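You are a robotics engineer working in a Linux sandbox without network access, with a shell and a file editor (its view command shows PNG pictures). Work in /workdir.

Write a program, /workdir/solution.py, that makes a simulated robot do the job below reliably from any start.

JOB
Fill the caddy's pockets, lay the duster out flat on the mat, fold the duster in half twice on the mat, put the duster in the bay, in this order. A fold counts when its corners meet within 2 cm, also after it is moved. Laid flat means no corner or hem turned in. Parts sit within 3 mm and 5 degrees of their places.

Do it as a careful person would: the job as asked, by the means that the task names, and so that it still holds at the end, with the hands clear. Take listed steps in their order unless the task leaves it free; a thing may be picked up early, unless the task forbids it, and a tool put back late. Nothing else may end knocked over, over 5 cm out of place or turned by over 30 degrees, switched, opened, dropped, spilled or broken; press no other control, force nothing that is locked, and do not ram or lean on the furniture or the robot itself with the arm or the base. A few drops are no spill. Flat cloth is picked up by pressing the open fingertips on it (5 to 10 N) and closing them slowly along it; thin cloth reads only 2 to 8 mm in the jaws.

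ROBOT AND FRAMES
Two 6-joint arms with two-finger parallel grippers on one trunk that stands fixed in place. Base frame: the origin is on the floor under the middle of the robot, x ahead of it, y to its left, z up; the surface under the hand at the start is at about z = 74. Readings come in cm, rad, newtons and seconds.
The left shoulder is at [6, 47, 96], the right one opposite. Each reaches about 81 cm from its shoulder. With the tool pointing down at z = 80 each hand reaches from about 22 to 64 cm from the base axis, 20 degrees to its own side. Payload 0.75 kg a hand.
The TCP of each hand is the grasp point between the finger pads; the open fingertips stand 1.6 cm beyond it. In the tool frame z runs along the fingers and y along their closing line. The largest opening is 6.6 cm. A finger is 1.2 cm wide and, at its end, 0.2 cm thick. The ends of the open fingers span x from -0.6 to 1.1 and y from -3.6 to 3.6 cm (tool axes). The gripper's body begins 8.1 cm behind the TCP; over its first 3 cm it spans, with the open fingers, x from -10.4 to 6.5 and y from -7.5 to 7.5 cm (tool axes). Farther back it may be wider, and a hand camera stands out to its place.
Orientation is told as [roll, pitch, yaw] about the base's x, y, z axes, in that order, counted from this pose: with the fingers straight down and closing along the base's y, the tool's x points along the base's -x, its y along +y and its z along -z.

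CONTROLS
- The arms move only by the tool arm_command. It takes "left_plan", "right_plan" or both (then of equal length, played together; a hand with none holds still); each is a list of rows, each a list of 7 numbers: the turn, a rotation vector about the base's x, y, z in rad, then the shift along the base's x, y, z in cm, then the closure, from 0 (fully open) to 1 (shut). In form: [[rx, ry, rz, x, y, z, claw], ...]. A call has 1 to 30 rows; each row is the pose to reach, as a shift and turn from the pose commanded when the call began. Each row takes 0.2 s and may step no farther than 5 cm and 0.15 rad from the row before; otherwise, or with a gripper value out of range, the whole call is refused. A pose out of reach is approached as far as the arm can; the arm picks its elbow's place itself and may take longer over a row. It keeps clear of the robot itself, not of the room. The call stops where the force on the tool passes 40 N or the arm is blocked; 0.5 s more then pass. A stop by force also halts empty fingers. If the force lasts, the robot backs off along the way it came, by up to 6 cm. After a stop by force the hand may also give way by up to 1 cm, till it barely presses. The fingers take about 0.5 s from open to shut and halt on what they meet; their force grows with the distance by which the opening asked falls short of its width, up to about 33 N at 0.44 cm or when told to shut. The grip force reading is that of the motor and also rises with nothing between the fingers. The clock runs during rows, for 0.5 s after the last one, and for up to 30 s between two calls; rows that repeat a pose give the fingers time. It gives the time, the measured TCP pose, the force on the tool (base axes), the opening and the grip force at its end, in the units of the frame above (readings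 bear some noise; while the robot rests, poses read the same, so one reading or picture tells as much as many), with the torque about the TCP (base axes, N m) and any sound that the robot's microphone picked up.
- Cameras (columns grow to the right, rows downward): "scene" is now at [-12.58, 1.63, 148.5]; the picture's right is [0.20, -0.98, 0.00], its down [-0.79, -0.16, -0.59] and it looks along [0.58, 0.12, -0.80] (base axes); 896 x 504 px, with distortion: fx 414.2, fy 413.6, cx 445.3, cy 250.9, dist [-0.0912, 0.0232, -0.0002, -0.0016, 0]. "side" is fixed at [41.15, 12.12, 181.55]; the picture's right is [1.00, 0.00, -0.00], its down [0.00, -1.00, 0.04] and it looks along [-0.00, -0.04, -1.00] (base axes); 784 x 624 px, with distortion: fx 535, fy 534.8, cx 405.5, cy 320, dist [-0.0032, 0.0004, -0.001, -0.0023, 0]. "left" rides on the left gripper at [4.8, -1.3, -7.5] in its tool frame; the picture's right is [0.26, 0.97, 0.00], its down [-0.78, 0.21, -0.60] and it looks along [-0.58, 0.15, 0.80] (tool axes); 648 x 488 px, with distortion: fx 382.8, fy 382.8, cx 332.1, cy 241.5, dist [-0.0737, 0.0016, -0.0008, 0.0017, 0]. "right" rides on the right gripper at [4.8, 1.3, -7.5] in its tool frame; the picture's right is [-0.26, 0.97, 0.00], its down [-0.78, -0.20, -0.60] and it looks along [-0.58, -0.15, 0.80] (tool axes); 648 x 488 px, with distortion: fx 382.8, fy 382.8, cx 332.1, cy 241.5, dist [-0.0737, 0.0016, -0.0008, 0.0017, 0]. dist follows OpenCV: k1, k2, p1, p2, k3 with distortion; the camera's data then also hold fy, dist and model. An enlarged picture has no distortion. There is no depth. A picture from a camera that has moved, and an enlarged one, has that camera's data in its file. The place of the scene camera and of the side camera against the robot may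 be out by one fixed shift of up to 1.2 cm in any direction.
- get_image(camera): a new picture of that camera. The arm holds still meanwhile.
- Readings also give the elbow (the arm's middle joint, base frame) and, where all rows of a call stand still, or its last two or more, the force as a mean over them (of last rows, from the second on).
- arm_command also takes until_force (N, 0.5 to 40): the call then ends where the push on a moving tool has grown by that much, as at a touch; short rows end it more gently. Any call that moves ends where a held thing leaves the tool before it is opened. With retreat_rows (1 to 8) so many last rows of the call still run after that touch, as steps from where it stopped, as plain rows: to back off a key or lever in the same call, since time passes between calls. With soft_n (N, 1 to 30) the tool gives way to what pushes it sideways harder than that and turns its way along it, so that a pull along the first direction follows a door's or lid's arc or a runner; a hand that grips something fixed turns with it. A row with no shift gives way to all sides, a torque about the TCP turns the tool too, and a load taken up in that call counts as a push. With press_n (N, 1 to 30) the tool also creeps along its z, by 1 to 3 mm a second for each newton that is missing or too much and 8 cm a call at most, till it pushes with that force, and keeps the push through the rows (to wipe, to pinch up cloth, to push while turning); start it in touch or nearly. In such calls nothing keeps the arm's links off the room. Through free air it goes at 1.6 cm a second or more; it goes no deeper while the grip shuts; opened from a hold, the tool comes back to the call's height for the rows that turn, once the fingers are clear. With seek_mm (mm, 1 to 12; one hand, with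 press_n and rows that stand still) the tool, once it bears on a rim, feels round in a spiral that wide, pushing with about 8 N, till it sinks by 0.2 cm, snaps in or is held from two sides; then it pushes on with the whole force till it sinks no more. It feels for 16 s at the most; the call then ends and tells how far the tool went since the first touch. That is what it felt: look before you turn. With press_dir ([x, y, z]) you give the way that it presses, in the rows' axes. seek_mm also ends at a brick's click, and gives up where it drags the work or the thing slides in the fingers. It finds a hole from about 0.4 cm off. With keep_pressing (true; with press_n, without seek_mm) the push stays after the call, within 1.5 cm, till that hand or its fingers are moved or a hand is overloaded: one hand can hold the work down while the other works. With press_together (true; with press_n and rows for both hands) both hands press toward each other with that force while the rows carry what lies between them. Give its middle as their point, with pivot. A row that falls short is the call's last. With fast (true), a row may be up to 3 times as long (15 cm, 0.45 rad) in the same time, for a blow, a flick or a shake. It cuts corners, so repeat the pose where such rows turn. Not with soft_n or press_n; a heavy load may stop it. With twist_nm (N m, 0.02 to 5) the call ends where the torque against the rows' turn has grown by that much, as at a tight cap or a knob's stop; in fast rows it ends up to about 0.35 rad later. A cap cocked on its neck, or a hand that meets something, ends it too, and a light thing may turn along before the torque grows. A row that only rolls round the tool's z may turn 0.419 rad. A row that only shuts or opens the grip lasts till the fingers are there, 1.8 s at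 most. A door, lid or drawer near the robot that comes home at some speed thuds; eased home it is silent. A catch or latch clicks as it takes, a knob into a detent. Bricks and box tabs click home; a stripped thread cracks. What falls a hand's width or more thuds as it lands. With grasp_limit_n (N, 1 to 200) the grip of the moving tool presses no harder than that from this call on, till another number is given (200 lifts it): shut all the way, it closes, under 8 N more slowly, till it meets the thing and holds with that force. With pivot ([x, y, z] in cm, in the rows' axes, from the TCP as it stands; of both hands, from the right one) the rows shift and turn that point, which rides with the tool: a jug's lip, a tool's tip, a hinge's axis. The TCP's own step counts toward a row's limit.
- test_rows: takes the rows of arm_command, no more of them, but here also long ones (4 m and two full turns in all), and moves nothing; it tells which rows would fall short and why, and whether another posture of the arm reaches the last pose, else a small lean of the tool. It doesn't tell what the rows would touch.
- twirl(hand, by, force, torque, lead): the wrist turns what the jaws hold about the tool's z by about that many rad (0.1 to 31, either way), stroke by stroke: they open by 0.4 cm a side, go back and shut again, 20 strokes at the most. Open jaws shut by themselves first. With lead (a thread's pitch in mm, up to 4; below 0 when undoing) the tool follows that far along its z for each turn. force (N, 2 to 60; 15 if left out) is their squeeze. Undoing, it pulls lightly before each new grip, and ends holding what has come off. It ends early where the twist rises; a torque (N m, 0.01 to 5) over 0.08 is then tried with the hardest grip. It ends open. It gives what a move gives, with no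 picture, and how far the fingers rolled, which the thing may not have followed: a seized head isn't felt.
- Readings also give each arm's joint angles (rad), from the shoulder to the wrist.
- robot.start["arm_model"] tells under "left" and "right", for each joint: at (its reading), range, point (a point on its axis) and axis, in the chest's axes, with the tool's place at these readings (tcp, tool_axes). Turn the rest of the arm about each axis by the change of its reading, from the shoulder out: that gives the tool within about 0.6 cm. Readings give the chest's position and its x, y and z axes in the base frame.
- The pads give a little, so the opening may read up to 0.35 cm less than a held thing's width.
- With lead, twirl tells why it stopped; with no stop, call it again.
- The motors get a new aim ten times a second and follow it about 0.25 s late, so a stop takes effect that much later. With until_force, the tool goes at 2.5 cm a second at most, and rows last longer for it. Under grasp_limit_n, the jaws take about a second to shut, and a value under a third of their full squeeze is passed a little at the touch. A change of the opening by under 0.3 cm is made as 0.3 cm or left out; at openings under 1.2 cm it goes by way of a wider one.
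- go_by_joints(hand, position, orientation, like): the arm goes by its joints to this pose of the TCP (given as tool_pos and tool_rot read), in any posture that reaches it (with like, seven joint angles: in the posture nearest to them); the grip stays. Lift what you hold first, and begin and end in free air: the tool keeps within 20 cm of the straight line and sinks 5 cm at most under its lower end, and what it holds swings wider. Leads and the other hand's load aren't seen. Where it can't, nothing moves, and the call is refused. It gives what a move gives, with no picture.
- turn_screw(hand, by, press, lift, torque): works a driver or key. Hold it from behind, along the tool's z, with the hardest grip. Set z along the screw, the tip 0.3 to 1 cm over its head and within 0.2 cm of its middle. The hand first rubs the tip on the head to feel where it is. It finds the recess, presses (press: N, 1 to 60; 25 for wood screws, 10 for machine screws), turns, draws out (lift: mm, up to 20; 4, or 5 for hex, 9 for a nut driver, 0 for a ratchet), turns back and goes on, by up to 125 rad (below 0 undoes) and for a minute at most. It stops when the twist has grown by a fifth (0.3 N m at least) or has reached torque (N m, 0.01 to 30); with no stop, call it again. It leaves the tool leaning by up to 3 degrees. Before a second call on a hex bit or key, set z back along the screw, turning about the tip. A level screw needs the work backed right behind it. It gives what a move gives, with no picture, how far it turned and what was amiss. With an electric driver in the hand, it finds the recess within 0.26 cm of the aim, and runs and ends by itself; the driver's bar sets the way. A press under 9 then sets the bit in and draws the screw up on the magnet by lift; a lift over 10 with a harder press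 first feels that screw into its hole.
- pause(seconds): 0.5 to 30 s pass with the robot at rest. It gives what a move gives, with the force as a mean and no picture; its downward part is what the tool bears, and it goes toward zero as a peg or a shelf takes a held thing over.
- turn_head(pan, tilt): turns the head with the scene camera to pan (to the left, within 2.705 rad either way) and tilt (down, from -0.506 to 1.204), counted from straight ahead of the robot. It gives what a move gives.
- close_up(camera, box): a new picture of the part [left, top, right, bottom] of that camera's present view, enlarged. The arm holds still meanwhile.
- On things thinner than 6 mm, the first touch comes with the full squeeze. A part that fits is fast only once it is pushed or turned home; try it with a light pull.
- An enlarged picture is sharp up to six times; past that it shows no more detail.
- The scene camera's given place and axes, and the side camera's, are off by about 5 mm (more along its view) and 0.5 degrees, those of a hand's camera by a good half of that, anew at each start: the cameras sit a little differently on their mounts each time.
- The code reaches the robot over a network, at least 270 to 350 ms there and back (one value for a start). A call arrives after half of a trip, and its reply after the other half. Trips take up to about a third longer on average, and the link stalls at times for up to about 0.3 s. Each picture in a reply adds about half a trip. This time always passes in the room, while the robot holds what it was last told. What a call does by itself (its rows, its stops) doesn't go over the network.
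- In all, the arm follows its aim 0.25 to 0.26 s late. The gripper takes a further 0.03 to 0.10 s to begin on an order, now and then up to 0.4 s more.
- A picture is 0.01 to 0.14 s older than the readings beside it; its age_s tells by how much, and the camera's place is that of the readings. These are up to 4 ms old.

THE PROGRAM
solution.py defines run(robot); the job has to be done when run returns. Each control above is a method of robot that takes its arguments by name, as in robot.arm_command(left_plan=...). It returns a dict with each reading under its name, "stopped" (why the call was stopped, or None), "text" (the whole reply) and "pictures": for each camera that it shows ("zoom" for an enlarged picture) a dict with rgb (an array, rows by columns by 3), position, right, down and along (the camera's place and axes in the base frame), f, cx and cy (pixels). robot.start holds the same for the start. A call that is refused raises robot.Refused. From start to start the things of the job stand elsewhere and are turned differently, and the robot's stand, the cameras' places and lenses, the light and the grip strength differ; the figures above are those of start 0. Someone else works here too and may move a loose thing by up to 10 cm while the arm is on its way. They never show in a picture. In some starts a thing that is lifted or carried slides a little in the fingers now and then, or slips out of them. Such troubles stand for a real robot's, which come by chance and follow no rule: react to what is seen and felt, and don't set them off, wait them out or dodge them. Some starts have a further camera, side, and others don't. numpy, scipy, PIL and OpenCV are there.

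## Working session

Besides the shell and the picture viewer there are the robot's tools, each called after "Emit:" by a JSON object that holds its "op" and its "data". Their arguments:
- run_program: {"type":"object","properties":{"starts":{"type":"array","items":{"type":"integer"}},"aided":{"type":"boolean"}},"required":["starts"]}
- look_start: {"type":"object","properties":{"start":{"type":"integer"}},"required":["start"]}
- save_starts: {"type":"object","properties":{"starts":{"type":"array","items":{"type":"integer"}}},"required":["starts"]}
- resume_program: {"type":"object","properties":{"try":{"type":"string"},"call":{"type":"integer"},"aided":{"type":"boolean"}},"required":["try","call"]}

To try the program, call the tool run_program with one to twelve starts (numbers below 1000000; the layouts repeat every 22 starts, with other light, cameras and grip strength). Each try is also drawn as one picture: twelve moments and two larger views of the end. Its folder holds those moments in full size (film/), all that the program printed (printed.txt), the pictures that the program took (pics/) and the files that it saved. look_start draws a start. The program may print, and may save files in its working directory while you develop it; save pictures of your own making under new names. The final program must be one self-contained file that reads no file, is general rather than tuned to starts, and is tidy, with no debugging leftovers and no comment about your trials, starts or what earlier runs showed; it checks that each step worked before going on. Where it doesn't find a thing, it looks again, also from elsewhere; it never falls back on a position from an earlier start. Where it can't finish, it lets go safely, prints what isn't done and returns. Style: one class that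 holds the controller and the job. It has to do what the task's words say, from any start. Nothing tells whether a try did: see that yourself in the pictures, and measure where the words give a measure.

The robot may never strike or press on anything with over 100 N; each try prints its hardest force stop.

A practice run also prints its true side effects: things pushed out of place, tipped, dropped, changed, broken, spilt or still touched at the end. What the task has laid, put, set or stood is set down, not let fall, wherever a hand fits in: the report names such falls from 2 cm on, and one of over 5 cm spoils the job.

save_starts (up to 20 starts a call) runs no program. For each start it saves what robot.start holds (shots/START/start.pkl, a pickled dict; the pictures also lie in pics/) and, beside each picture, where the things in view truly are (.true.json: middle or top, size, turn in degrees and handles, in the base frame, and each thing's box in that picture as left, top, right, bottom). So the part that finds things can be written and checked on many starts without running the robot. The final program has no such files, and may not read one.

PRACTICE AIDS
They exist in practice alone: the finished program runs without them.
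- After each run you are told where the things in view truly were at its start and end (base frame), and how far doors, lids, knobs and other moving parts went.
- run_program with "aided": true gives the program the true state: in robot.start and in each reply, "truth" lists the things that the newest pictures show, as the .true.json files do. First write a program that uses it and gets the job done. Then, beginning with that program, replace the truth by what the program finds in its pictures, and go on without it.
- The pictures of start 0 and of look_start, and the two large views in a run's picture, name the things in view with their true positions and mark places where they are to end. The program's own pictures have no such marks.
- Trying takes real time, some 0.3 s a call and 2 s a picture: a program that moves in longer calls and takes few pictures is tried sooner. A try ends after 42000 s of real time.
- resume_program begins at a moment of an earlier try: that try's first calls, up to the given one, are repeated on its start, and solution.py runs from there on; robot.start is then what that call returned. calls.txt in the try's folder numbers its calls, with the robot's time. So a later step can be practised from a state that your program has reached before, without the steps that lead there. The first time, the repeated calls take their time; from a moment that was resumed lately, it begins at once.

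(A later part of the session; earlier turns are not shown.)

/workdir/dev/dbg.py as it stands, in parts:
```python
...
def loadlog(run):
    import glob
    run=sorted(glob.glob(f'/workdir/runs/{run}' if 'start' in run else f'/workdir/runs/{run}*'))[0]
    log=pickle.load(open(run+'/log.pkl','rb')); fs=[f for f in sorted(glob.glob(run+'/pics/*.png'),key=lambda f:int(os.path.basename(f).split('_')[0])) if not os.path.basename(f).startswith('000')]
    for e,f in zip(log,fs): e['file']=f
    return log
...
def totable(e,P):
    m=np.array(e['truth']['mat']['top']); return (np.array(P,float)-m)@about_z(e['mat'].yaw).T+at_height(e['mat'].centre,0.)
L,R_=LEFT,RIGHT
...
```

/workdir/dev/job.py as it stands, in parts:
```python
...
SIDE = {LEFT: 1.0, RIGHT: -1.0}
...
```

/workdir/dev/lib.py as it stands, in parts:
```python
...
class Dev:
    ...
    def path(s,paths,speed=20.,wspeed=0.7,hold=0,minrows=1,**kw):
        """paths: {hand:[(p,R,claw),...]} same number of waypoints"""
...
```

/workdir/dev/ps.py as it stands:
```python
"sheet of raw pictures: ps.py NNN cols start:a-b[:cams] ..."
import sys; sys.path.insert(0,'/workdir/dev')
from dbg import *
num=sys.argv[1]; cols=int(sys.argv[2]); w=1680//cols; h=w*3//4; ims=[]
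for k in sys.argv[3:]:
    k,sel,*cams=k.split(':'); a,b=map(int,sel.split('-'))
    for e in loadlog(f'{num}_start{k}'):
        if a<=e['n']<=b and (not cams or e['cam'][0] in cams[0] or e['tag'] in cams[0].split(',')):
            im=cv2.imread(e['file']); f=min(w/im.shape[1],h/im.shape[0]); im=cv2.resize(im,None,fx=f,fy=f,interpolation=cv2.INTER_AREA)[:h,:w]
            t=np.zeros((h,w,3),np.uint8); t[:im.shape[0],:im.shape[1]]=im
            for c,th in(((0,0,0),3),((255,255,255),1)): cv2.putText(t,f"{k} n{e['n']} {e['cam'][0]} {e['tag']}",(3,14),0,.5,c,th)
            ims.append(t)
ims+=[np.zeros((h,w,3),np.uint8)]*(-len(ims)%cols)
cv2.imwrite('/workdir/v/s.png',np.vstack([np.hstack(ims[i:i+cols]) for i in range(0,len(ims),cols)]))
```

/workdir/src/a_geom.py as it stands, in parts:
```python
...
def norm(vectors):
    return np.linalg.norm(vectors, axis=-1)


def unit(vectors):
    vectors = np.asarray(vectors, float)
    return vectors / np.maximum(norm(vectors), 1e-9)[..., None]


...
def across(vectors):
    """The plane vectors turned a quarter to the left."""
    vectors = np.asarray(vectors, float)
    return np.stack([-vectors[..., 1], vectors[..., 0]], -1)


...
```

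Emit:
{"op": "resume_program", "data": {"try": "050_start14", "call": 81, "aided": true}}

```text
start 14: the program ran to its end; ended at 329 s after 49 calls; force stops 0; side effects: none; picture: runs/051_start14/film.png
truly, at the start (base frame, cm): lens cleaner bottle middle [22.9, -17.9, 78.8], turned 139.0 degrees; pocket line tester middle [35.0, -18.8, 77.4], turned 17.0 degrees; pocket torch middle [52.2, -17.6, 77.8], turned 60.0 degrees; fuse case middle [26.5, -24.2, 75.8], turned 11.0 degrees; spare lock relay middle [56.8, -26.5, 75.9], turned 84.0 degrees; spare push switch middle [44.8, -15.5, 75.8], turned -152.0 degrees; small screw pot middle [35.6, -26.9, 76.1], turned -70.0 degrees; duster middle [43.9, 25.0, 75.7], its own corners [[46.9, 32.7, 74.1], [45.3, 23.6, 74.1], [36.9, 13.8, 74.1], [46.8, 16.6, 75.0]], 20% lying open; mat top [39.6, 4.0, 74.0], turned -90.0 degrees; bay top [45.6, -42.5, 74.4], turned -90.0 degrees; service caddy middle [38.8, -42.5, 75.2], turned -90.0 degrees; leaflet middle [71.9, -21.0, 87.3], turned -97.0 degrees
truly, at the end (base frame, cm): lens cleaner bottle middle [22.9, -17.9, 78.8], turned 139.0 degrees; pocket line tester middle [35.0, -18.8, 77.4], turned 17.0 degrees; pocket torch middle [52.2, -17.6, 77.8], turned 60.0 degrees; fuse case middle [26.5, -24.2, 75.8], turned 11.0 degrees; spare lock relay middle [56.8, -26.5, 75.9], turned 84.0 degrees; spare push switch middle [44.8, -15.5, 75.8], turned -152.0 degrees; small screw pot middle [35.6, -26.9, 76.1], turned -70.0 degrees; duster middle [40.7, 6.9, 74.4], its own corners [[50.7, -4.9, 74.1], [47.7, -7.1, 74.2], [44.7, 22.1, 74.1], [43.7, 21.4, 74.3]], 49% lying open; mat top [39.6, 4.0, 74.0], turned -90.0 degrees; bay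 top [45.6, -42.5, 74.4], turned -90.0 degrees; service caddy middle [38.8, -42.5, 75.2], turned -90.0 degrees
```

```bash
cd /workdir; ls runs | tail -3; cut -c1-200 runs/051_start14/log.txt | grep -v "quad\|  at "; python3 dev/ps.py 051 4 14:0-999
```

```text
050_start8
050_start9
051_start14
[81|p0|t201|r0] restored
[82|p1|t201|r2] LOOK 0.52 at [-0.6   3.28] [14.91 29.92] -0 [0.54 0.94 0.12 0.04] 0.71 true 0.53 top 1.6 [0.7, 29.5, 1.0, 29.4, 29.9, 29.0]
[82|p1|t201|r2] [40.74  7.01] [14.91 29.92]
[83|p2|t201|r4] LOOK 0.52 at [-0.6   3.28] [14.91 29.92] -0 [0.54 0.94 0.12 0.25] 0.71 true 0.53 top 1.6 [0.7, 29.5, 1.0, 29.4, 29.9, 29.0]
[89|p2|t229|r116]   up l [44.37  7.34 74.2 ] o=0.21 g=32.8
[91|p4|t229|r123] HARD 20 4.5 0.4 0.0 F 20.7 z 0.13 o 0.24 0.21 lower 29.5>28.2 upper 29.4>23.5
[91|p4|t229|r123]   down l [44.37  7.34 74.2 ] o=0.21
[95|p5|t238|r154] LOOK 0.51 at [0.27 2.5 ] [14.96 29.73] 4 [1.08 0.71 0.56 2.64] 2.26 true 0.5 top 1.9 [5.2, 29.2, 0.2, 25.5, 25.5, 29.2]
[100|p5|t260|r227]   up r [44.99 -1.58 74.16] o=0.21 g=33.1
[102|p7|t260|r234] HARD 12 4.5 0.4 0.0 F 11.6 z 0.13 o 0.21 0.21 lower 29.2>26.2 upper 25.6>21.5
[102|p7|t260|r234]   down r [44.99 -1.58 74.16] o=0.21
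[106|p8|t270|r264] LOOK 0.49 at [0.42 2.27] [14.61 28.72] 6 [1.5  1.03 0.5  2.3 ] 1.58 true 0.49 top 2.4 [2.9, 26.7, 0.2, 25.0, 24.9, 26.8]
[112|p8|t292|r354]   up l [45.2  13.79 74.74] o=0.21 g=32.9
[114|p10|t292|r359] HARD 12 4.5 0.2 0.0 F 13.7 z 0.18 o 0.42 0.21 lower 26.7>27.9 upper 25.0>25.3
[114|p10|t292|r359]   down l [45.2  13.79 74.74] o=0.21
[118|p11|t301|r380] LOOK 0.47 at [1.77 2.52] [14.33 28.54] 3 [0.97 1.94 0.46 2.26] 1.67 true 0.48 top 3.3 [3.5, 28.1, 1.5, 25.8, 26.4, 27.3]
[123|p11|t316|r428]   up l [42.73  5.76 74.19] o=0.77 g=24.7
[125|p13|t316|r435] HARD 28 4.5 0.4 0.0 F 32.3 z 0.15 o 0.88 0.77 lower 28.1>28.4 upper 25.8>26.4
[125|p13|t316|r435]   down l [42.73  5.76 74.19] o=0.77
[130|p14|t328|r468] LOOK 0.48 at [1.31 2.68] [14.95 27.9 ] 13 [0.56 0.15 1.78 0.79] 3.34 true 0.49 top 3.0 [3.7, 29.4, 1.2, 27.2, 27.7, 28.8]
```

View /workdir/v/s.png

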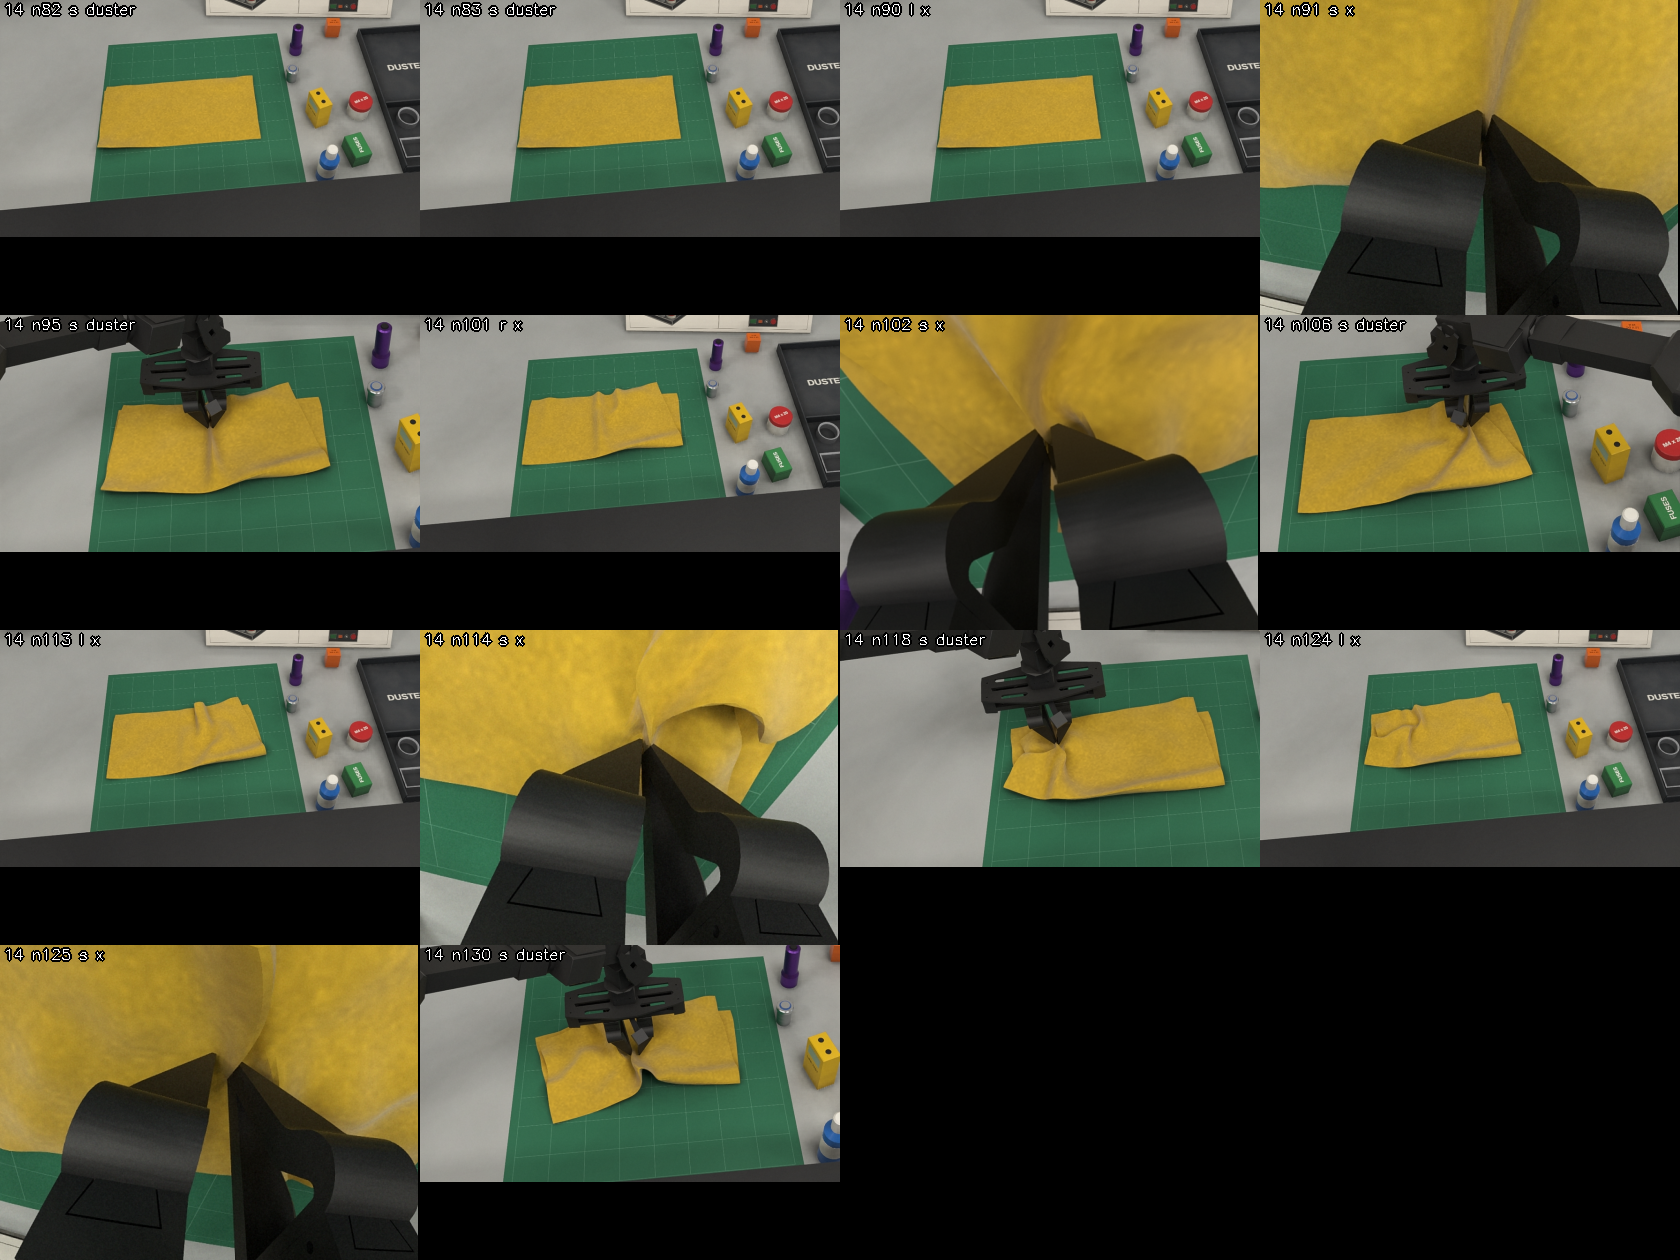

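```bash
cd /workdir; cat > /tmp/m.py <<'E'
import sys,re,glob; sys.path.insert(0,'/workdir/dev')
from dbg import *
for run in sorted(glob.glob('/workdir/runs/0[45][890]_*')):
    name=os.path.basename(run)
    if name[:3] not in('048','049','050'): continue
    lines=open(run+'/log.txt').read().split('\n'); E=[e for e in loadlog(name) if e['tag']=='duster']
    for e,nx in zip(E,E[1:]+[None]):
        seg=[l for l in lines if l.startswith('[') and e['n']<=int(l[1:].split('|')[0])<(nx['n'] if nx else 9999)]
        t=' '.join(seg); m=re.search(r'SPREAD \S+ True ([HJKM])',t)
        if not(m or 'MISSED' in t) or len(e['plan'])<4: continue
        up=[l for l in seg if ' up ' in l][0]; o=re.findall(r'o=([\d.]+)',up); at=[l for l in seg if '  at ' in l][0]
        C=totable(e,e['truth']['duster']['own_corners'])[:,:2]; out=[]
        for h,op in zip(SIDE,o):
            p=e['plan'][h][:2]; y=e['plan'][h+'y'][:2]; k=norm(C-p).argmin(); k2=norm(C-e['plan'][R_ if h==L else L][:2]).argmin()
            u=unit(C[k2]-C[k]); n=across(u); n*=np.sign(n@(C.mean(0)-C[k]))
            out.append('%s c%d along %.1f in %.1f o %s'%(h[0],k,(p-C[k])@u,(p-C[k])@n,op))
        print(name[:3],name[9:].rjust(2),str(e['n']).rjust(3),m.group(1) if m else 'MISS','x %.0f'%e['plan'][L][0],' | '.join(out),'lean',re.findall(r'lean=(\S+)',at),'->',nx and nx['truth']['duster']['lies_open'])
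E
python3 /tmp/m.py
```

```text
048 10  89 K x 54 l c2 along 1.8 in 0.6 o 0.17 | r c3 along 2.9 in 0.3 o 0.24 lean ['30', '-1'] -> 1.0
048 10 212 H x 55 l c2 along 2.8 in 1.0 o 0.2 | r c3 along 2.8 in 0.7 o 0.19 lean ['30', '-1'] -> 0.97
048 10 251 K x 30 l c2 along 2.5 in 1.0 o 0.2 | r c3 along 2.6 in 0.8 o 0.24 lean ['-1', '-1'] -> 0.98
048 10 273 H x 28 l c2 along 2.5 in 1.1 o 0.2 | r c3 along 2.7 in 0.8 o 0.24 lean ['-1', '-1'] -> 0.89
048 11 125 H x 29 l c0 along 2.7 in 0.9 o 0.19 | r c3 along 2.9 in 0.6 o 0.19 lean ['-1', '-1'] -> 0.97
048 12  94 J x 30 l c3 along 2.6 in 1.0 o 0.23 | r c2 along 2.4 in 1.0 o 0.19 lean ['-1', '16'] -> 0.99
048 12 172 J x 32 l c0 along 2.8 in 0.6 o 0.15 | r c3 along 2.8 in 1.0 o 0.15 lean ['-1', '-1'] -> 0.85
048 13  34 MISS x 30 l c2 along 2.7 in 1.2 o 0.0 | r c1 along 2.3 in 1.0 o 0.19 lean ['-1', '-1'] -> 0.96
048 13  84 MISS x 55 l c0 along 2.7 in 1.0 o 0.24 | r c1 along 2.9 in 0.9 o 0.0 lean ['33', '-1'] -> 0.95
048 13 269 MISS x 35 l c3 along 2.7 in 0.9 o 0.0 | r c2 along 2.8 in 1.1 o 0.0 lean ['-1', '-1'] -> 0.82
048 14  41 MISS x 40 l c3 along 2.6 in 0.6 o 0.17 | r c0 along 2.7 in 0.7 o 0.0 lean ['-1', '-1'] -> 0.89
048 14  77 K x 57 l c3 along 3.0 in 0.7 o 0.17 | r c2 along 2.8 in 1.0 o 0.14 lean ['16', '13'] -> 0.99
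048 14 321 K x 55 l c1 along 2.6 in 0.3 o 0.21 | r c0 along 2.4 in 0.3 o 0.14 lean ['6', '13'] -> 0.99
048 15  86 MISS x 56 l c1 along 2.7 in 0.6 o 0.0 | r c2 along 2.9 in 0.5 o 0.0 lean ['-1', '26'] -> 0.75
048 15  98 J x 56 l c1 along 2.7 in 1.2 o 0.2 | r c2 along 2.8 in 0.8 o 0.2 lean ['-1', '26'] -> 0.96
048 15 250 K x 31 l c0 along 2.8 in 0.5 o 0.18 | r c3 along 2.0 in 0.2 o 0.16 lean ['-1', '37'] -> 0.9
048 15 307 MISS x 57 l c2 along 2.3 in 0.3 o 0.0 | r c3 along 2.6 in 0.2 o 0.22 lean ['-1', '13'] -> 0.87
048 16 279 MISS x 47 l c3 along 2.7 in 0.9 o 0.0 | r c0 along 2.5 in 0.7 o 0.17 lean ['-1', '-1'] -> 0.6
048 16 367 H x 55 l c3 along 2.6 in 0.6 o 0.19 | r c0 along 2.7 in 0.7 o 0.15 lean ['16', '13'] -> 0.99
048 19 116 H x 54 l c0 along 2.8 in 0.5 o 0.14 | r c3 along 2.9 in 0.8 o 0.22 lean ['13', '16'] -> 0.96
048 19 249 K x 27 l c3 along 2.6 in 1.4 o 0.17 | r c0 along 2.6 in 1.0 o 0.22 lean ['-1', '-1'] -> 0.92
048 19 285 H x 28 l c3 along 2.6 in 0.6 o 0.17 | r c0 along 2.5 in 0.8 o 0.22 lean ['-1', '-1'] -> 0.97
048 19 329 K x 53 l c3 along 2.4 in 0.4 o 0.2 | r c2 along 2.6 in 0.5 o 0.17 lean ['13', '13'] -> 0.95
048  6  34 MISS x 29 l c2 along 2.7 in 1.2 o 0.0 | r c1 along 2.4 in 1.2 o 0.37 lean ['-1', '-1'] -> 0.62
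048  6  61 MISS x 56 l c3 along 2.7 in 0.7 o 0.0 | r c0 along 2.5 in 0.7 o 0.22 lean ['2', '2'] -> 0.91
048  6  75 MISS x 31 l c2 along 2.7 in 1.0 o 0.0 | r c1 along 2.6 in 1.1 o 0.19 lean ['-1', '-1'] -> 0.92
048  6  86 H x 56 l c3 along 2.8 in 0.9 o 0.19 | r c0 along 2.9 in 1.1 o 0.22 lean ['9', '-1'] -> 0.98
048  6 111 J x 29 l c2 along 2.8 in 0.8 o 0.25 | r c1 along 2.5 in 1.1 o 0.19 lean ['-1', '-1'] -> 0.9
048  6 155 J x 55 l c0 along 2.3 in 0.8 o 0.19 | r c1 along 2.6 in 0.7 o 0.19 lean ['-1', '16'] -> 0.98
048  6 273 H x 31 l c0 along 2.6 in 0.9 o 0.15 | r c1 along 2.7 in 0.8 o 0.15 lean ['-1', '-1'] -> 0.96
048  6 295 J x 32 l c1 along 3.2 in 1.1 o 0.25 | r c2 along 1.8 in 1.0 o 0.19 lean ['-5', '30'] -> 0.98
048  7 159 H x 57 l c0 along 2.9 in 0.4 o 0.23 | r c3 along 2.6 in -0.3 o 0.16 lean ['-1', '40'] -> 0.95
048  7 182 J x 37 l c1 along 2.2 in 1.4 o 0.17 | r c2 along 2.6 in 1.1 o 0.2 lean ['-1', '-1'] -> 0.91
048  8 165 K x 37 l c1 along 2.6 in 0.8 o 0.23 | r c2 along 2.5 in 0.7 o 0.23 lean ['-1', '-1'] -> 0.96
048  8 186 J x 29 l c1 along 2.7 in 1.2 o 0.23 | r c2 along 2.5 in 1.0 o 0.15 lean ['-1', '-1'] -> 0.98
048  8 208 MISS x 28 l c1 along 2.7 in 0.6 o 0.19 | r c2 along 2.6 in 0.9 o 0.0 lean ['-1', '-1'] -> 0.95
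048  8 220 MISS x 54 l c0 along 2.5 in 0.7 o 0.19 | r c3 along 2.8 in 0.9 o 0.0 lean ['-1', '16'] -> 0.95
048  8 302 J x 56 l c3 along 2.9 in 1.1 o 0.23 | r c2 along 2.7 in 0.8 o 0.23 lean ['-1', '6'] -> 0.98
048  8 342 MISS x 56 l c3 along 2.6 in 0.7 o 0.0 | r c2 along 2.7 in 0.5 o 0.19 lean ['-1', '13'] -> 0.94
048  9  76 J x 54 l c3 along 2.8 in 1.3 o 0.19 | r c0 along 2.4 in 1.4 o 0.21 lean ['26', '-11'] -> 0.97
048  9  99 MISS x 52 l c2 along 2.6 in 0.6 o 0.0 | r c1 along 2.6 in 0.3 o 0.21 lean ['2', '13'] -> 0.94
048  9 112 MISS x 26 l c3 along 2.8 in 1.1 o 0.0 | r c0 along 2.8 in 1.2 o 0.21 lean ['-1', '-1'] -> 0.94
048  9 228 MISS x 30 l c3 along 2.5 in 0.7 o 0.0 | r c0 along 2.7 in 0.7 o 0.15 lean ['-1', '-1'] -> 0.96
049 10 141 J x 54 l c0 along 2.5 in 0.8 o 0.19 | r c1 along 2.3 in 0.7 o 0.19 lean ['33', '-1'] -> 0.98
049 10 264 K x 29 l c3 along 2.4 in 0.4 o 0.15 | r c2 along 2.7 in 0.9 o 0.2 lean ['-1', '-1'] -> 0.97
049 10 437 J x 54 l c0 along 2.8 in 1.3 o 0.15 | r c1 along 2.8 in 0.7 o 0.19 lean ['26', '-1'] -> 0.95
049 11  80 MISS x 56 l c0 along 2.6 in -0.2 o 0.0 | r c1 along 2.7 in 0.7 o 0.22 lean ['13', '2'] -> 0.9
049 11 155 MISS x 28 l c0 along 2.8 in 0.9 o 0.22 | r c1 along 2.6 in 1.2 o 0.06 lean ['-1', '-1'] -> 0.74
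049 11 244 K x 38 l c0 along 2.7 in 0.8 o 0.22 | r c1 along 2.8 in 0.7 o 0.77 lean ['-1', '-1'] -> 0.98
049 11 320 MISS x 58 l c3 along 2.8 in 1.2 o 0.0 | r c2 along 2.8 in 0.5 o 0.19 lean ['40', '-1'] -> 0.54
049 12 152 MISS x 35 l c3 along 2.4 in -3.0 o 0.0 | r c0 along 2.3 in -3.0 o 0.0 lean ['-1', '-1'] -> 0.72
049 12 163 J x 35 l c3 along 2.6 in -2.7 o 0.49 | r c0 along 2.5 in -2.6 o 0.23 lean ['-1', '-1'] -> 0.87
049 12 189 MISS x 53 l c2 along 2.6 in 0.7 o 0.0 | r c1 along 2.1 in -0.1 o 0.0 lean ['-1', '6'] -> 0.87
049 12 227 J x 55 l c3 along 2.6 in 1.1 o 0.19 | r c2 along 3.0 in 1.0 o 0.19 lean ['-1', '16'] -> 1.0
049 12 381 MISS x 57 l c3 along 2.8 in 1.0 o 0.15 | r c2 along 2.6 in 1.2 o 0.0 lean ['2', '2'] -> 0.9
049 13  92 MISS x 31 l c1 along 2.8 in 1.4 o 0.0 | r c0 along 3.0 in 1.1 o 0.24 lean ['-1', '-1'] -> 0.8
049 13 120 K x 56 l c2 along 2.5 in 0.6 o 0.19 | r c3 along 2.1 in 0.2 o 0.24 lean ['30', '6'] -> 0.99
049 13 379 J x 51 l c2 along 2.7 in 0.9 o 0.19 | r c1 along 2.8 in 0.4 o 0.24 lean ['16', '-1'] -> 0.75
049 14  50 MISS x 32 l c0 along 2.6 in 0.7 o 0.0 | r c1 along 2.7 in 0.9 o 0.21 lean ['-15', '23'] -> 0.85
049 14  91 MISS x 25 l c3 along 2.5 in 1.7 o 0.17 | r c0 along 3.0 in 1.0 o 0.0 lean ['-1', '-1'] -> 0.85
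049 14 126 MISS x 28 l c0 along 2.4 in 0.5 o 0.17 | r c1 along 2.6 in 0.6 o 0.0 lean ['-5', '-1'] -> 0.77
049 14 202 J x 53 l c2 along 1.5 in -6.4 o 0.21 | r c3 along 2.1 in -2.9 o 0.24 lean ['-1', '-11'] -> 0.78
049 14 228 MISS x 48 l c1 along 2.6 in -0.2 o 0.17 | r c0 along 3.2 in -0.0 o 0.0 lean ['-1', '13'] -> 0.77
049 14 257 J x 31 l c2 along 2.8 in 1.1 o 0.24 | r c3 along 2.5 in 1.1 o 0.24 lean ['-1', '-1'] -> 0.91
049 14 279 K x 55 l c1 along 1.9 in 0.3 o 0.21 | r c2 along 2.9 in 0.5 o 0.17 lean ['-1', '-25'] -> 0.97
049 14 303 MISS x 57 l c0 along 2.6 in 0.9 o 0.24 | r c3 along 2.7 in 1.0 o 0.0 lean ['16', '13'] -> 0.96
049 14 316 K x 32 l c2 along 3.2 in 0.6 o 0.24 | r c3 along 2.7 in 0.9 o 0.21 lean ['-15', '9'] -> 0.95
049 14 340 J x 29 l c2 along 2.5 in 1.5 o 0.21 | r c3 along 2.7 in 1.1 o 0.17 lean ['-1', '-1'] -> 0.97
049 14 362 K x 28 l c2 along 2.7 in 1.1 o 0.21 | r c3 along 2.6 in 0.8 o 0.17 lean ['-1', '-1'] -> 1.0
049 14 384 J x 57 l c1 along 1.9 in 0.3 o 0.17 | r c0 along 2.8 in 0.7 o 0.14 lean ['16', '13'] -> 0.99
049 14 409 K x 30 l c2 along 2.6 in 1.0 o 0.28 | r c3 along 2.7 in 0.6 o 0.21 lean ['-1', '-1'] -> 0.98
049 14 430 MISS x 56 l c1 along 1.4 in 1.2 o 0.07 | r c2 along 3.0 in 0.9 o 0.17 lean ['-1', '-25'] -> 0.96
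049 15 255 K x 34 l c0 along 2.5 in 0.4 o 0.22 | r c3 along 2.5 in 1.1 o 0.18 lean ['-1', '-1'] -> 0.96
049 16 110 J x 38 l c3 along 2.5 in 1.1 o 0.19 | r c2 along 2.5 in 1.0 o 0.21 lean ['-1', '-1'] -> 0.97
049 16 132 MISS x 30 l c2 along 2.8 in 0.8 o 0.0 | r c1 along 2.6 in 1.0 o 0.0 lean ['-29', '-1'] -> 0.96
049 16 187 K x 48 l c3 along -0.4 in 2.4 o 0.17 | r c0 along 1.5 in -0.5 o 0.19 lean ['-1', '-1'] -> 0.53
049 16 268 J x 52 l c1 along 2.7 in 1.0 o 0.17 | r c2 along 2.9 in 0.8 o 0.25 lean ['-1', '9'] -> 0.91
049 16 291 K x 34 l c0 along 2.3 in -0.9 o 0.4 | r c3 along 0.7 in 0.8 o 0.42 lean ['-1', '-1'] -> 0.89
049 16 335 MISS x 51 l c0 along 2.7 in 0.4 o 0.0 | r c3 along 2.4 in 0.2 o 0.19 lean ['-1', '6'] -> 0.74
049 16 397 MISS x 27 l c2 along 2.5 in 0.7 o 0.0 | r c3 along 2.6 in 0.7 o 0.21 lean ['-22', '-1'] -> 0.94
049 19  60 J x 34 l c2 along 3.2 in 1.1 o 0.22 | r c1 along 2.5 in 1.0 o 0.17 lean ['-1', '-1'] -> 0.97
049 19  97 K x 52 l c2 along 2.4 in 0.5 o 0.2 | r c1 along 2.5 in 0.2 o 0.2 lean ['6', '2'] -> 0.99
049 19 149 J x 23 l c3 along 1.4 in 1.9 o 0.22 | r c0 along 2.5 in 1.3 o 0.17 lean ['-15', '-11'] -> 0.96
049 19 244 K x 30 l c0 along 2.5 in 0.7 o 0.17 | r c3 along 1.5 in -0.4 o 0.2 lean ['-29', '-1'] -> 0.98
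049 19 403 MISS x 53 l c3 along 1.7 in 0.1 o 0.0 | r c0 along 2.7 in 0.5 o 0.0 lean ['13', '-5'] -> 0.98
049 19 416 MISS x 55 l c3 along 1.9 in 0.0 o 0.0 | r c2 along 2.7 in 1.0 o 0.17 lean ['19', '9'] -> 0.96
049 19 443 MISS x 56 l c3 along 2.5 in 0.5 o 0.22 | r c2 along 2.7 in 0.3 o 0.0 lean ['23', '16'] -> 0.98
049  6  50 MISS x 30 l c1 along 2.8 in 0.7 o 0.0 | r c0 along 2.5 in 0.7 o 0.22 lean ['-1', '16'] -> 0.98
049  6 200 J x 31 l c2 along 2.7 in 1.2 o 0.22 | r c3 along 2.9 in 1.3 o 0.15 lean ['-1', '-1'] -> 0.98
049  7  94 K x 62 l c1 along 2.4 in 0.6 o 0.17 | r c2 along 2.5 in 0.2 o 0.16 lean ['19', '40'] -> 1.0
049  8  55 MISS x 38 l c3 along 2.5 in 0.6 o 0.0 | r c2 along 2.1 in 0.7 o 0.15 lean ['-1', '-1'] -> 0.62
049  8 105 J x 57 l c1 along 2.7 in 1.8 o 0.3 | r c2 along 2.6 in 1.3 o 0.19 lean ['-1', '26'] -> 0.9
049  8 129 K x 34 l c0 along 1.6 in -0.6 o 0.15 | r c3 along 2.6 in -1.0 o 0.15 lean ['-1', '-1'] -> 0.73
049  8 167 J x 34 l c0 along 2.2 in -0.2 o 0.15 | r c3 along 2.9 in -0.7 o 0.15 lean ['-1', '-1'] -> 0.84
049  8 191 MISS x 54 l c1 along 2.5 in 0.7 o 0.0 | r c2 along 2.7 in 0.8 o 0.19 lean ['-1', '9'] -> 0.83
049  8 204 MISS x 54 l c1 along 2.8 in 1.0 o 0.0 | r c2 along 2.6 in 0.8 o 0.27 lean ['-1', '13'] -> 0.78
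049  8 235 K x 34 l c1 along 2.8 in 0.7 o 0.19 | r c2 along 2.8 in 0.7 o 0.15 lean ['-1', '-1'] -> 0.97
049  8 256 J x 55 l c0 along 2.6 in 1.1 o 0.15 | r c3 along 2.8 in 1.2 o 0.15 lean ['-1', '19'] -> 0.98
049  8 297 K x 56 l c1 along 2.8 in 0.6 o 0.15 | r c2 along 2.7 in 0.5 o 0.19 lean ['-1', '23'] -> 0.31
049  8 391 MISS x 55 l c1 along 2.8 in 0.8 o 0.15 | r c0 along 2.7 in 0.9 o 0.0 lean ['-1', '2'] -> 0.79
049  8 404 K x 35 l c2 along 3.1 in -4.2 o 0.84 | r c3 along 0.7 in -2.6 o 0.15 lean ['-1', '-1'] -> 0.79
049  9  69 K x 28 l c3 along 2.6 in 0.7 o 0.23 | r c0 along 2.7 in 0.7 o 0.21 lean ['-1', '-1'] -> 0.99
049  9  89 J x 54 l c2 along 2.6 in 1.2 o 0.21 | r c1 along 2.5 in 0.9 o 0.17 lean ['13', '16'] -> 1.0
049  9 132 MISS x 47 l c2 along 2.8 in 0.7 o 0.0 | r c1 along 2.6 in 0.7 o 0.17 lean ['-1', '-1'] -> 0.52
049  9 180 J x 43 l c3 along 2.6 in 0.8 o 0.21 | r c1 along 0.7 in -0.6 o 0.27 lean ['-1', '-1'] -> 0.55
049  9 312 K x 32 l c3 along 2.5 in 1.0 o 0.21 | r c0 along 2.4 in 0.7 o 0.21 lean ['-1', '-1'] -> 0.98
049  9 333 J x 54 l c2 along 2.5 in 0.6 o 0.19 | r c1 along 1.6 in 0.3 o 0.17 lean ['9', '13'] -> 0.33
050 10 203 K x 52 l c3 along 3.2 in 0.7 o 0.24 | r c2 along 2.9 in 0.6 o 0.24 lean ['23', '-1'] -> 0.83
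050 11 143 MISS x 49 l c1 along 3.4 in 0.1 o 0.0 | r c0 along 2.9 in 0.3 o 0.22 lean ['-1', '-1'] -> 0.64
050 11 170 K x 29 l c2 along 2.4 in 1.0 o 0.19 | r c3 along 2.8 in 0.8 o 0.16 lean ['-1', '-1'] -> 0.36
050 12  95 MISS x 55 l c1 along 2.6 in 0.7 o 0.04 | r c2 along 2.8 in 0.8 o 0.15 lean ['-1', '19'] -> 0.93
050 12 124 M x 32 l c0 along 3.4 in 0.6 o 0.19 | r c3 along 3.3 in 0.8 o 0.19 lean ['-1', '-1'] -> 1.0
050 14  32 M x 45 l c3 along 3.2 in 0.6 o 0.21 | r c0 along 3.3 in 0.7 o 0.14 lean ['-1', '6'] -> 0.98
050 15  38 MISS x 32 l c3 along 3.2 in 0.7 o 0.0 | r c2 along 3.4 in 0.7 o 0.24 lean ['-1', '6'] -> 0.68
050 15 134 MISS x 33 l c0 along 2.5 in 0.5 o 0.16 | r c3 along 2.8 in 0.7 o 0.0 lean ['-1', '-1'] -> 0.88
050 15 202 M x 54 l c2 along 3.2 in 0.3 o 0.16 | r c3 along 3.0 in 0.6 o 0.24 lean ['-1', '33'] -> 0.95
050 15 253 MISS x 32 l c0 along 2.5 in 0.6 o 0.0 | r c3 along 2.7 in 0.9 o 0.18 lean ['-1', '23'] -> 0.94
050 16  37 K x 55 l c2 along 2.4 in -3.8 o 0.25 | r c3 along 2.7 in 0.4 o 0.17 lean ['16', '-1'] -> 0.81
050 16  59 MISS x 49 l c1 along 3.3 in 0.7 o 0.0 | r c0 along 3.0 in 0.3 o 0.21 lean ['-1', '-1'] -> 0.76
050 16 115 K x 27 l c2 along 2.6 in 0.7 o 0.19 | r c3 along 2.1 in 0.4 o 0.19 lean ['-1', '-1'] -> 0.98
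050 16 133 MISS x 54 l c1 along 3.4 in 0.9 o 0.19 | r c0 along 3.1 in 0.5 o 0.0 lean ['16', '13'] -> 0.95
050 16 171 K x 54 l c0 along 2.7 in 0.4 o 0.15 | r c3 along 2.7 in 0.3 o 0.15 lean ['9', '16'] -> 0.98
050 19  36 MISS x 32 l c0 along 3.4 in 0.6 o 0.22 | r c1 along 3.0 in 0.8 o 0.0 lean ['-1', '-1'] -> 0.83
050 19  53 K x 31 l c0 along 2.6 in 0.3 o 0.22 | r c1 along 2.6 in 0.9 o 0.17 lean ['-1', '-1'] -> 0.95
050 19  98 M x 32 l c1 along 3.1 in 0.7 o 0.9 | r c2 along 3.2 in 0.9 o 0.17 lean ['-22', '2'] -> 0.33
050  6  34 MISS x 47 l c3 along 2.7 in 0.7 o 0.19 | r c0 along 2.7 in 0.7 o 0.0 lean ['-1', '2'] -> 0.53
050  6 175 M x 58 l c0 along 3.1 in 0.7 o 0.19 | r c3 along 3.1 in 0.3 o 0.19 lean ['6', '23'] -> 0.98
050  7  81 M x 60 l c1 along 3.3 in 0.7 o 0.21 | r c2 along 3.3 in 0.9 o 0.2 lean ['13', '37'] -> 0.89
050  7  99 K x 37 l c0 along 2.1 in -1.0 o 0.43 | r c3 along 1.7 in -2.5 o 1.01 lean ['-1', '-1'] -> 0.85
050  7 115 MISS x 59 l c1 along 3.4 in -0.1 o 0.22 | r c2 along 2.9 in -3.0 o 0.0 lean ['9', '16'] -> 0.83
050  7 196 MISS x 37 l c0 along 2.7 in -1.0 o 0.17 | r c3 along 3.1 in -1.0 o 0.07 lean ['-1', '-1'] -> 0.86
050  7 253 MISS x 37 l c0 along 2.5 in -0.9 o 0.0 | r c3 along 3.0 in -1.4 o 0.16 lean ['-1', '-1'] -> 0.82
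050  7 263 M x 36 l c0 along 3.1 in -0.9 o 0.21 | r c3 along 3.5 in -1.5 o 0.22 lean ['-1', '-1'] -> 0.86
050  8  34 M x 44 l c0 along 3.3 in 0.6 o 0.15 | r c1 along 3.0 in 0.8 o 0.15 lean ['-1', '-1'] -> 0.93
050  8  54 K x 29 l c0 along 2.3 in 0.6 o 0.23 | r c1 along 2.6 in 1.1 o 0.15 lean ['-1', '-1'] -> 0.97
050  8 239 MISS x 26 l c3 along 3.0 in 0.6 o 0.0 | r c2 along 3.3 in 0.8 o 0.23 lean ['-1', '-1'] -> 0.84
050  8 281 K x 58 l c0 along 2.6 in 0.8 o 0.15 | r c1 along 3.1 in 0.2 o 0.19 lean ['6', '19'] -> 0.95
050  9  53 M x 52 l c3 along 3.4 in 1.0 o 0.21 | r c0 along 3.0 in 0.6 o 0.19 lean ['2', '-11'] -> 1.0
050  9  91 MISS x 47 l c3 along 1.6 in 0.3 o 0.19 | r c1 along 2.8 in 0.5 o 0.0 lean ['-1', '13'] -> 0.48
050  9 117 MISS x 29 l c3 along 3.0 in 0.9 o 0.21 | r c0 along 3.2 in 0.7 o 0.0 lean ['-1', '-1'] -> 0.88
```

```bash
cd /workdir; ls; ls dev src; wc -l src/* dev/*.py; ls runs | tail -30
```

```text
cache
dev
pics
runs
shots
solution.py
src
start0
v
dev:
__pycache__
build.py
byv.py
cal.pkl
cl.py
cl2.py
cl3.py
corner.py
crep.py
dbg.py
ear.py
f1tab.py
f_old.py
fake.py
full.py
job.py
last.py
lib.py
multi.py
pa.py
pick.py
ps.py
pv.py
rep.py
sheet.py
st2.py
states.py
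t1.py
t10.py
t11.py
t12.py
t13.py
t14.py
t15.py
t16.py
t17.py
t18.py
t19.py
t2.py
t20.py
t21.py
t22.py
t23.py
t24.py
t25.py
t26.py
t27.py
t28.py
t29.py
t3.py
t30.py
t31.py
t32.py
t4.py
t5.py
t6.py
t7.py
t8.py
t9.py
tipdata.py
vis0.py
x1.py
x2.py
x3.py
x4.py
y1.py

src:
a_geom.py
b_cloth.py
c_parts.py
d_ctrl.py
e_caddy.py
f_duster.py
   393 src/a_geom.py
   140 src/b_cloth.py
   322 src/c_parts.py
   202 src/d_ctrl.py
   295 src/e_caddy.py
   459 src/f_duster.py
     3 dev/build.py
    15 dev/byv.py
    40 dev/cl.py
   130 dev/cl2.py
    39 dev/cl3.py
    12 dev/corner.py
    12 dev/crep.py
    82 dev/dbg.py
    15 dev/ear.py
    14 dev/f1tab.py
   311 dev/f_old.py
    26 dev/fake.py
    24 dev/full.py
  1811 dev/job.py
     7 dev/last.py
   111 dev/lib.py
    10 dev/multi.py
    23 dev/pa.py
     8 dev/pick.py
    14 dev/ps.py
    27 dev/pv.py
    17 dev/rep.py
    15 dev/sheet.py
    10 dev/st2.py
    24 dev/states.py
    10 dev/t1.py
    10 dev/t10.py
     9 dev/t11.py
    13 dev/t12.py
    13 dev/t13.py
    12 dev/t14.py
    13 dev/t15.py
    18 dev/t16.py
     3 dev/t17.py
    14 dev/t18.py
    14 dev/t19.py
    10 dev/t2.py
     9 dev/t20.py
    12 dev/t21.py
    31 dev/t22.py
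    16 dev/t23.py
     9 dev/t24.py
    10 dev/t25.py
    11 dev/t26.py
    24 dev/t27.py
    13 dev/t28.py
    17 dev/t29.py
    19 dev/t3.py
     8 dev/t30.py
    18 dev/t31.py
    11 dev/t32.py
     8 dev/t4.py
     8 dev/t5.py
     7 dev/t6.py
     5 dev/t7.py
    18 dev/t8.py
    16 dev/t9.py
    43 dev/tipdata.py
    77 dev/vis0.py
    93 dev/x1.py
   134 dev/x2.py
   107 dev/x3.py
   205 dev/x4.py
    10 dev/y1.py
  5689 total
048_start19
048_start6
048_start7
048_start8
048_start9
049_start10
049_start11
049_start12
049_start13
049_start14
049_start15
049_start16
049_start19
049_start6
049_start7
049_start8
049_start9
050_start10
050_start11
050_start12
050_start13
050_start14
050_start15
050_start16
050_start19
050_start6
050_start7
050_start8
050_start9
051_start14
```

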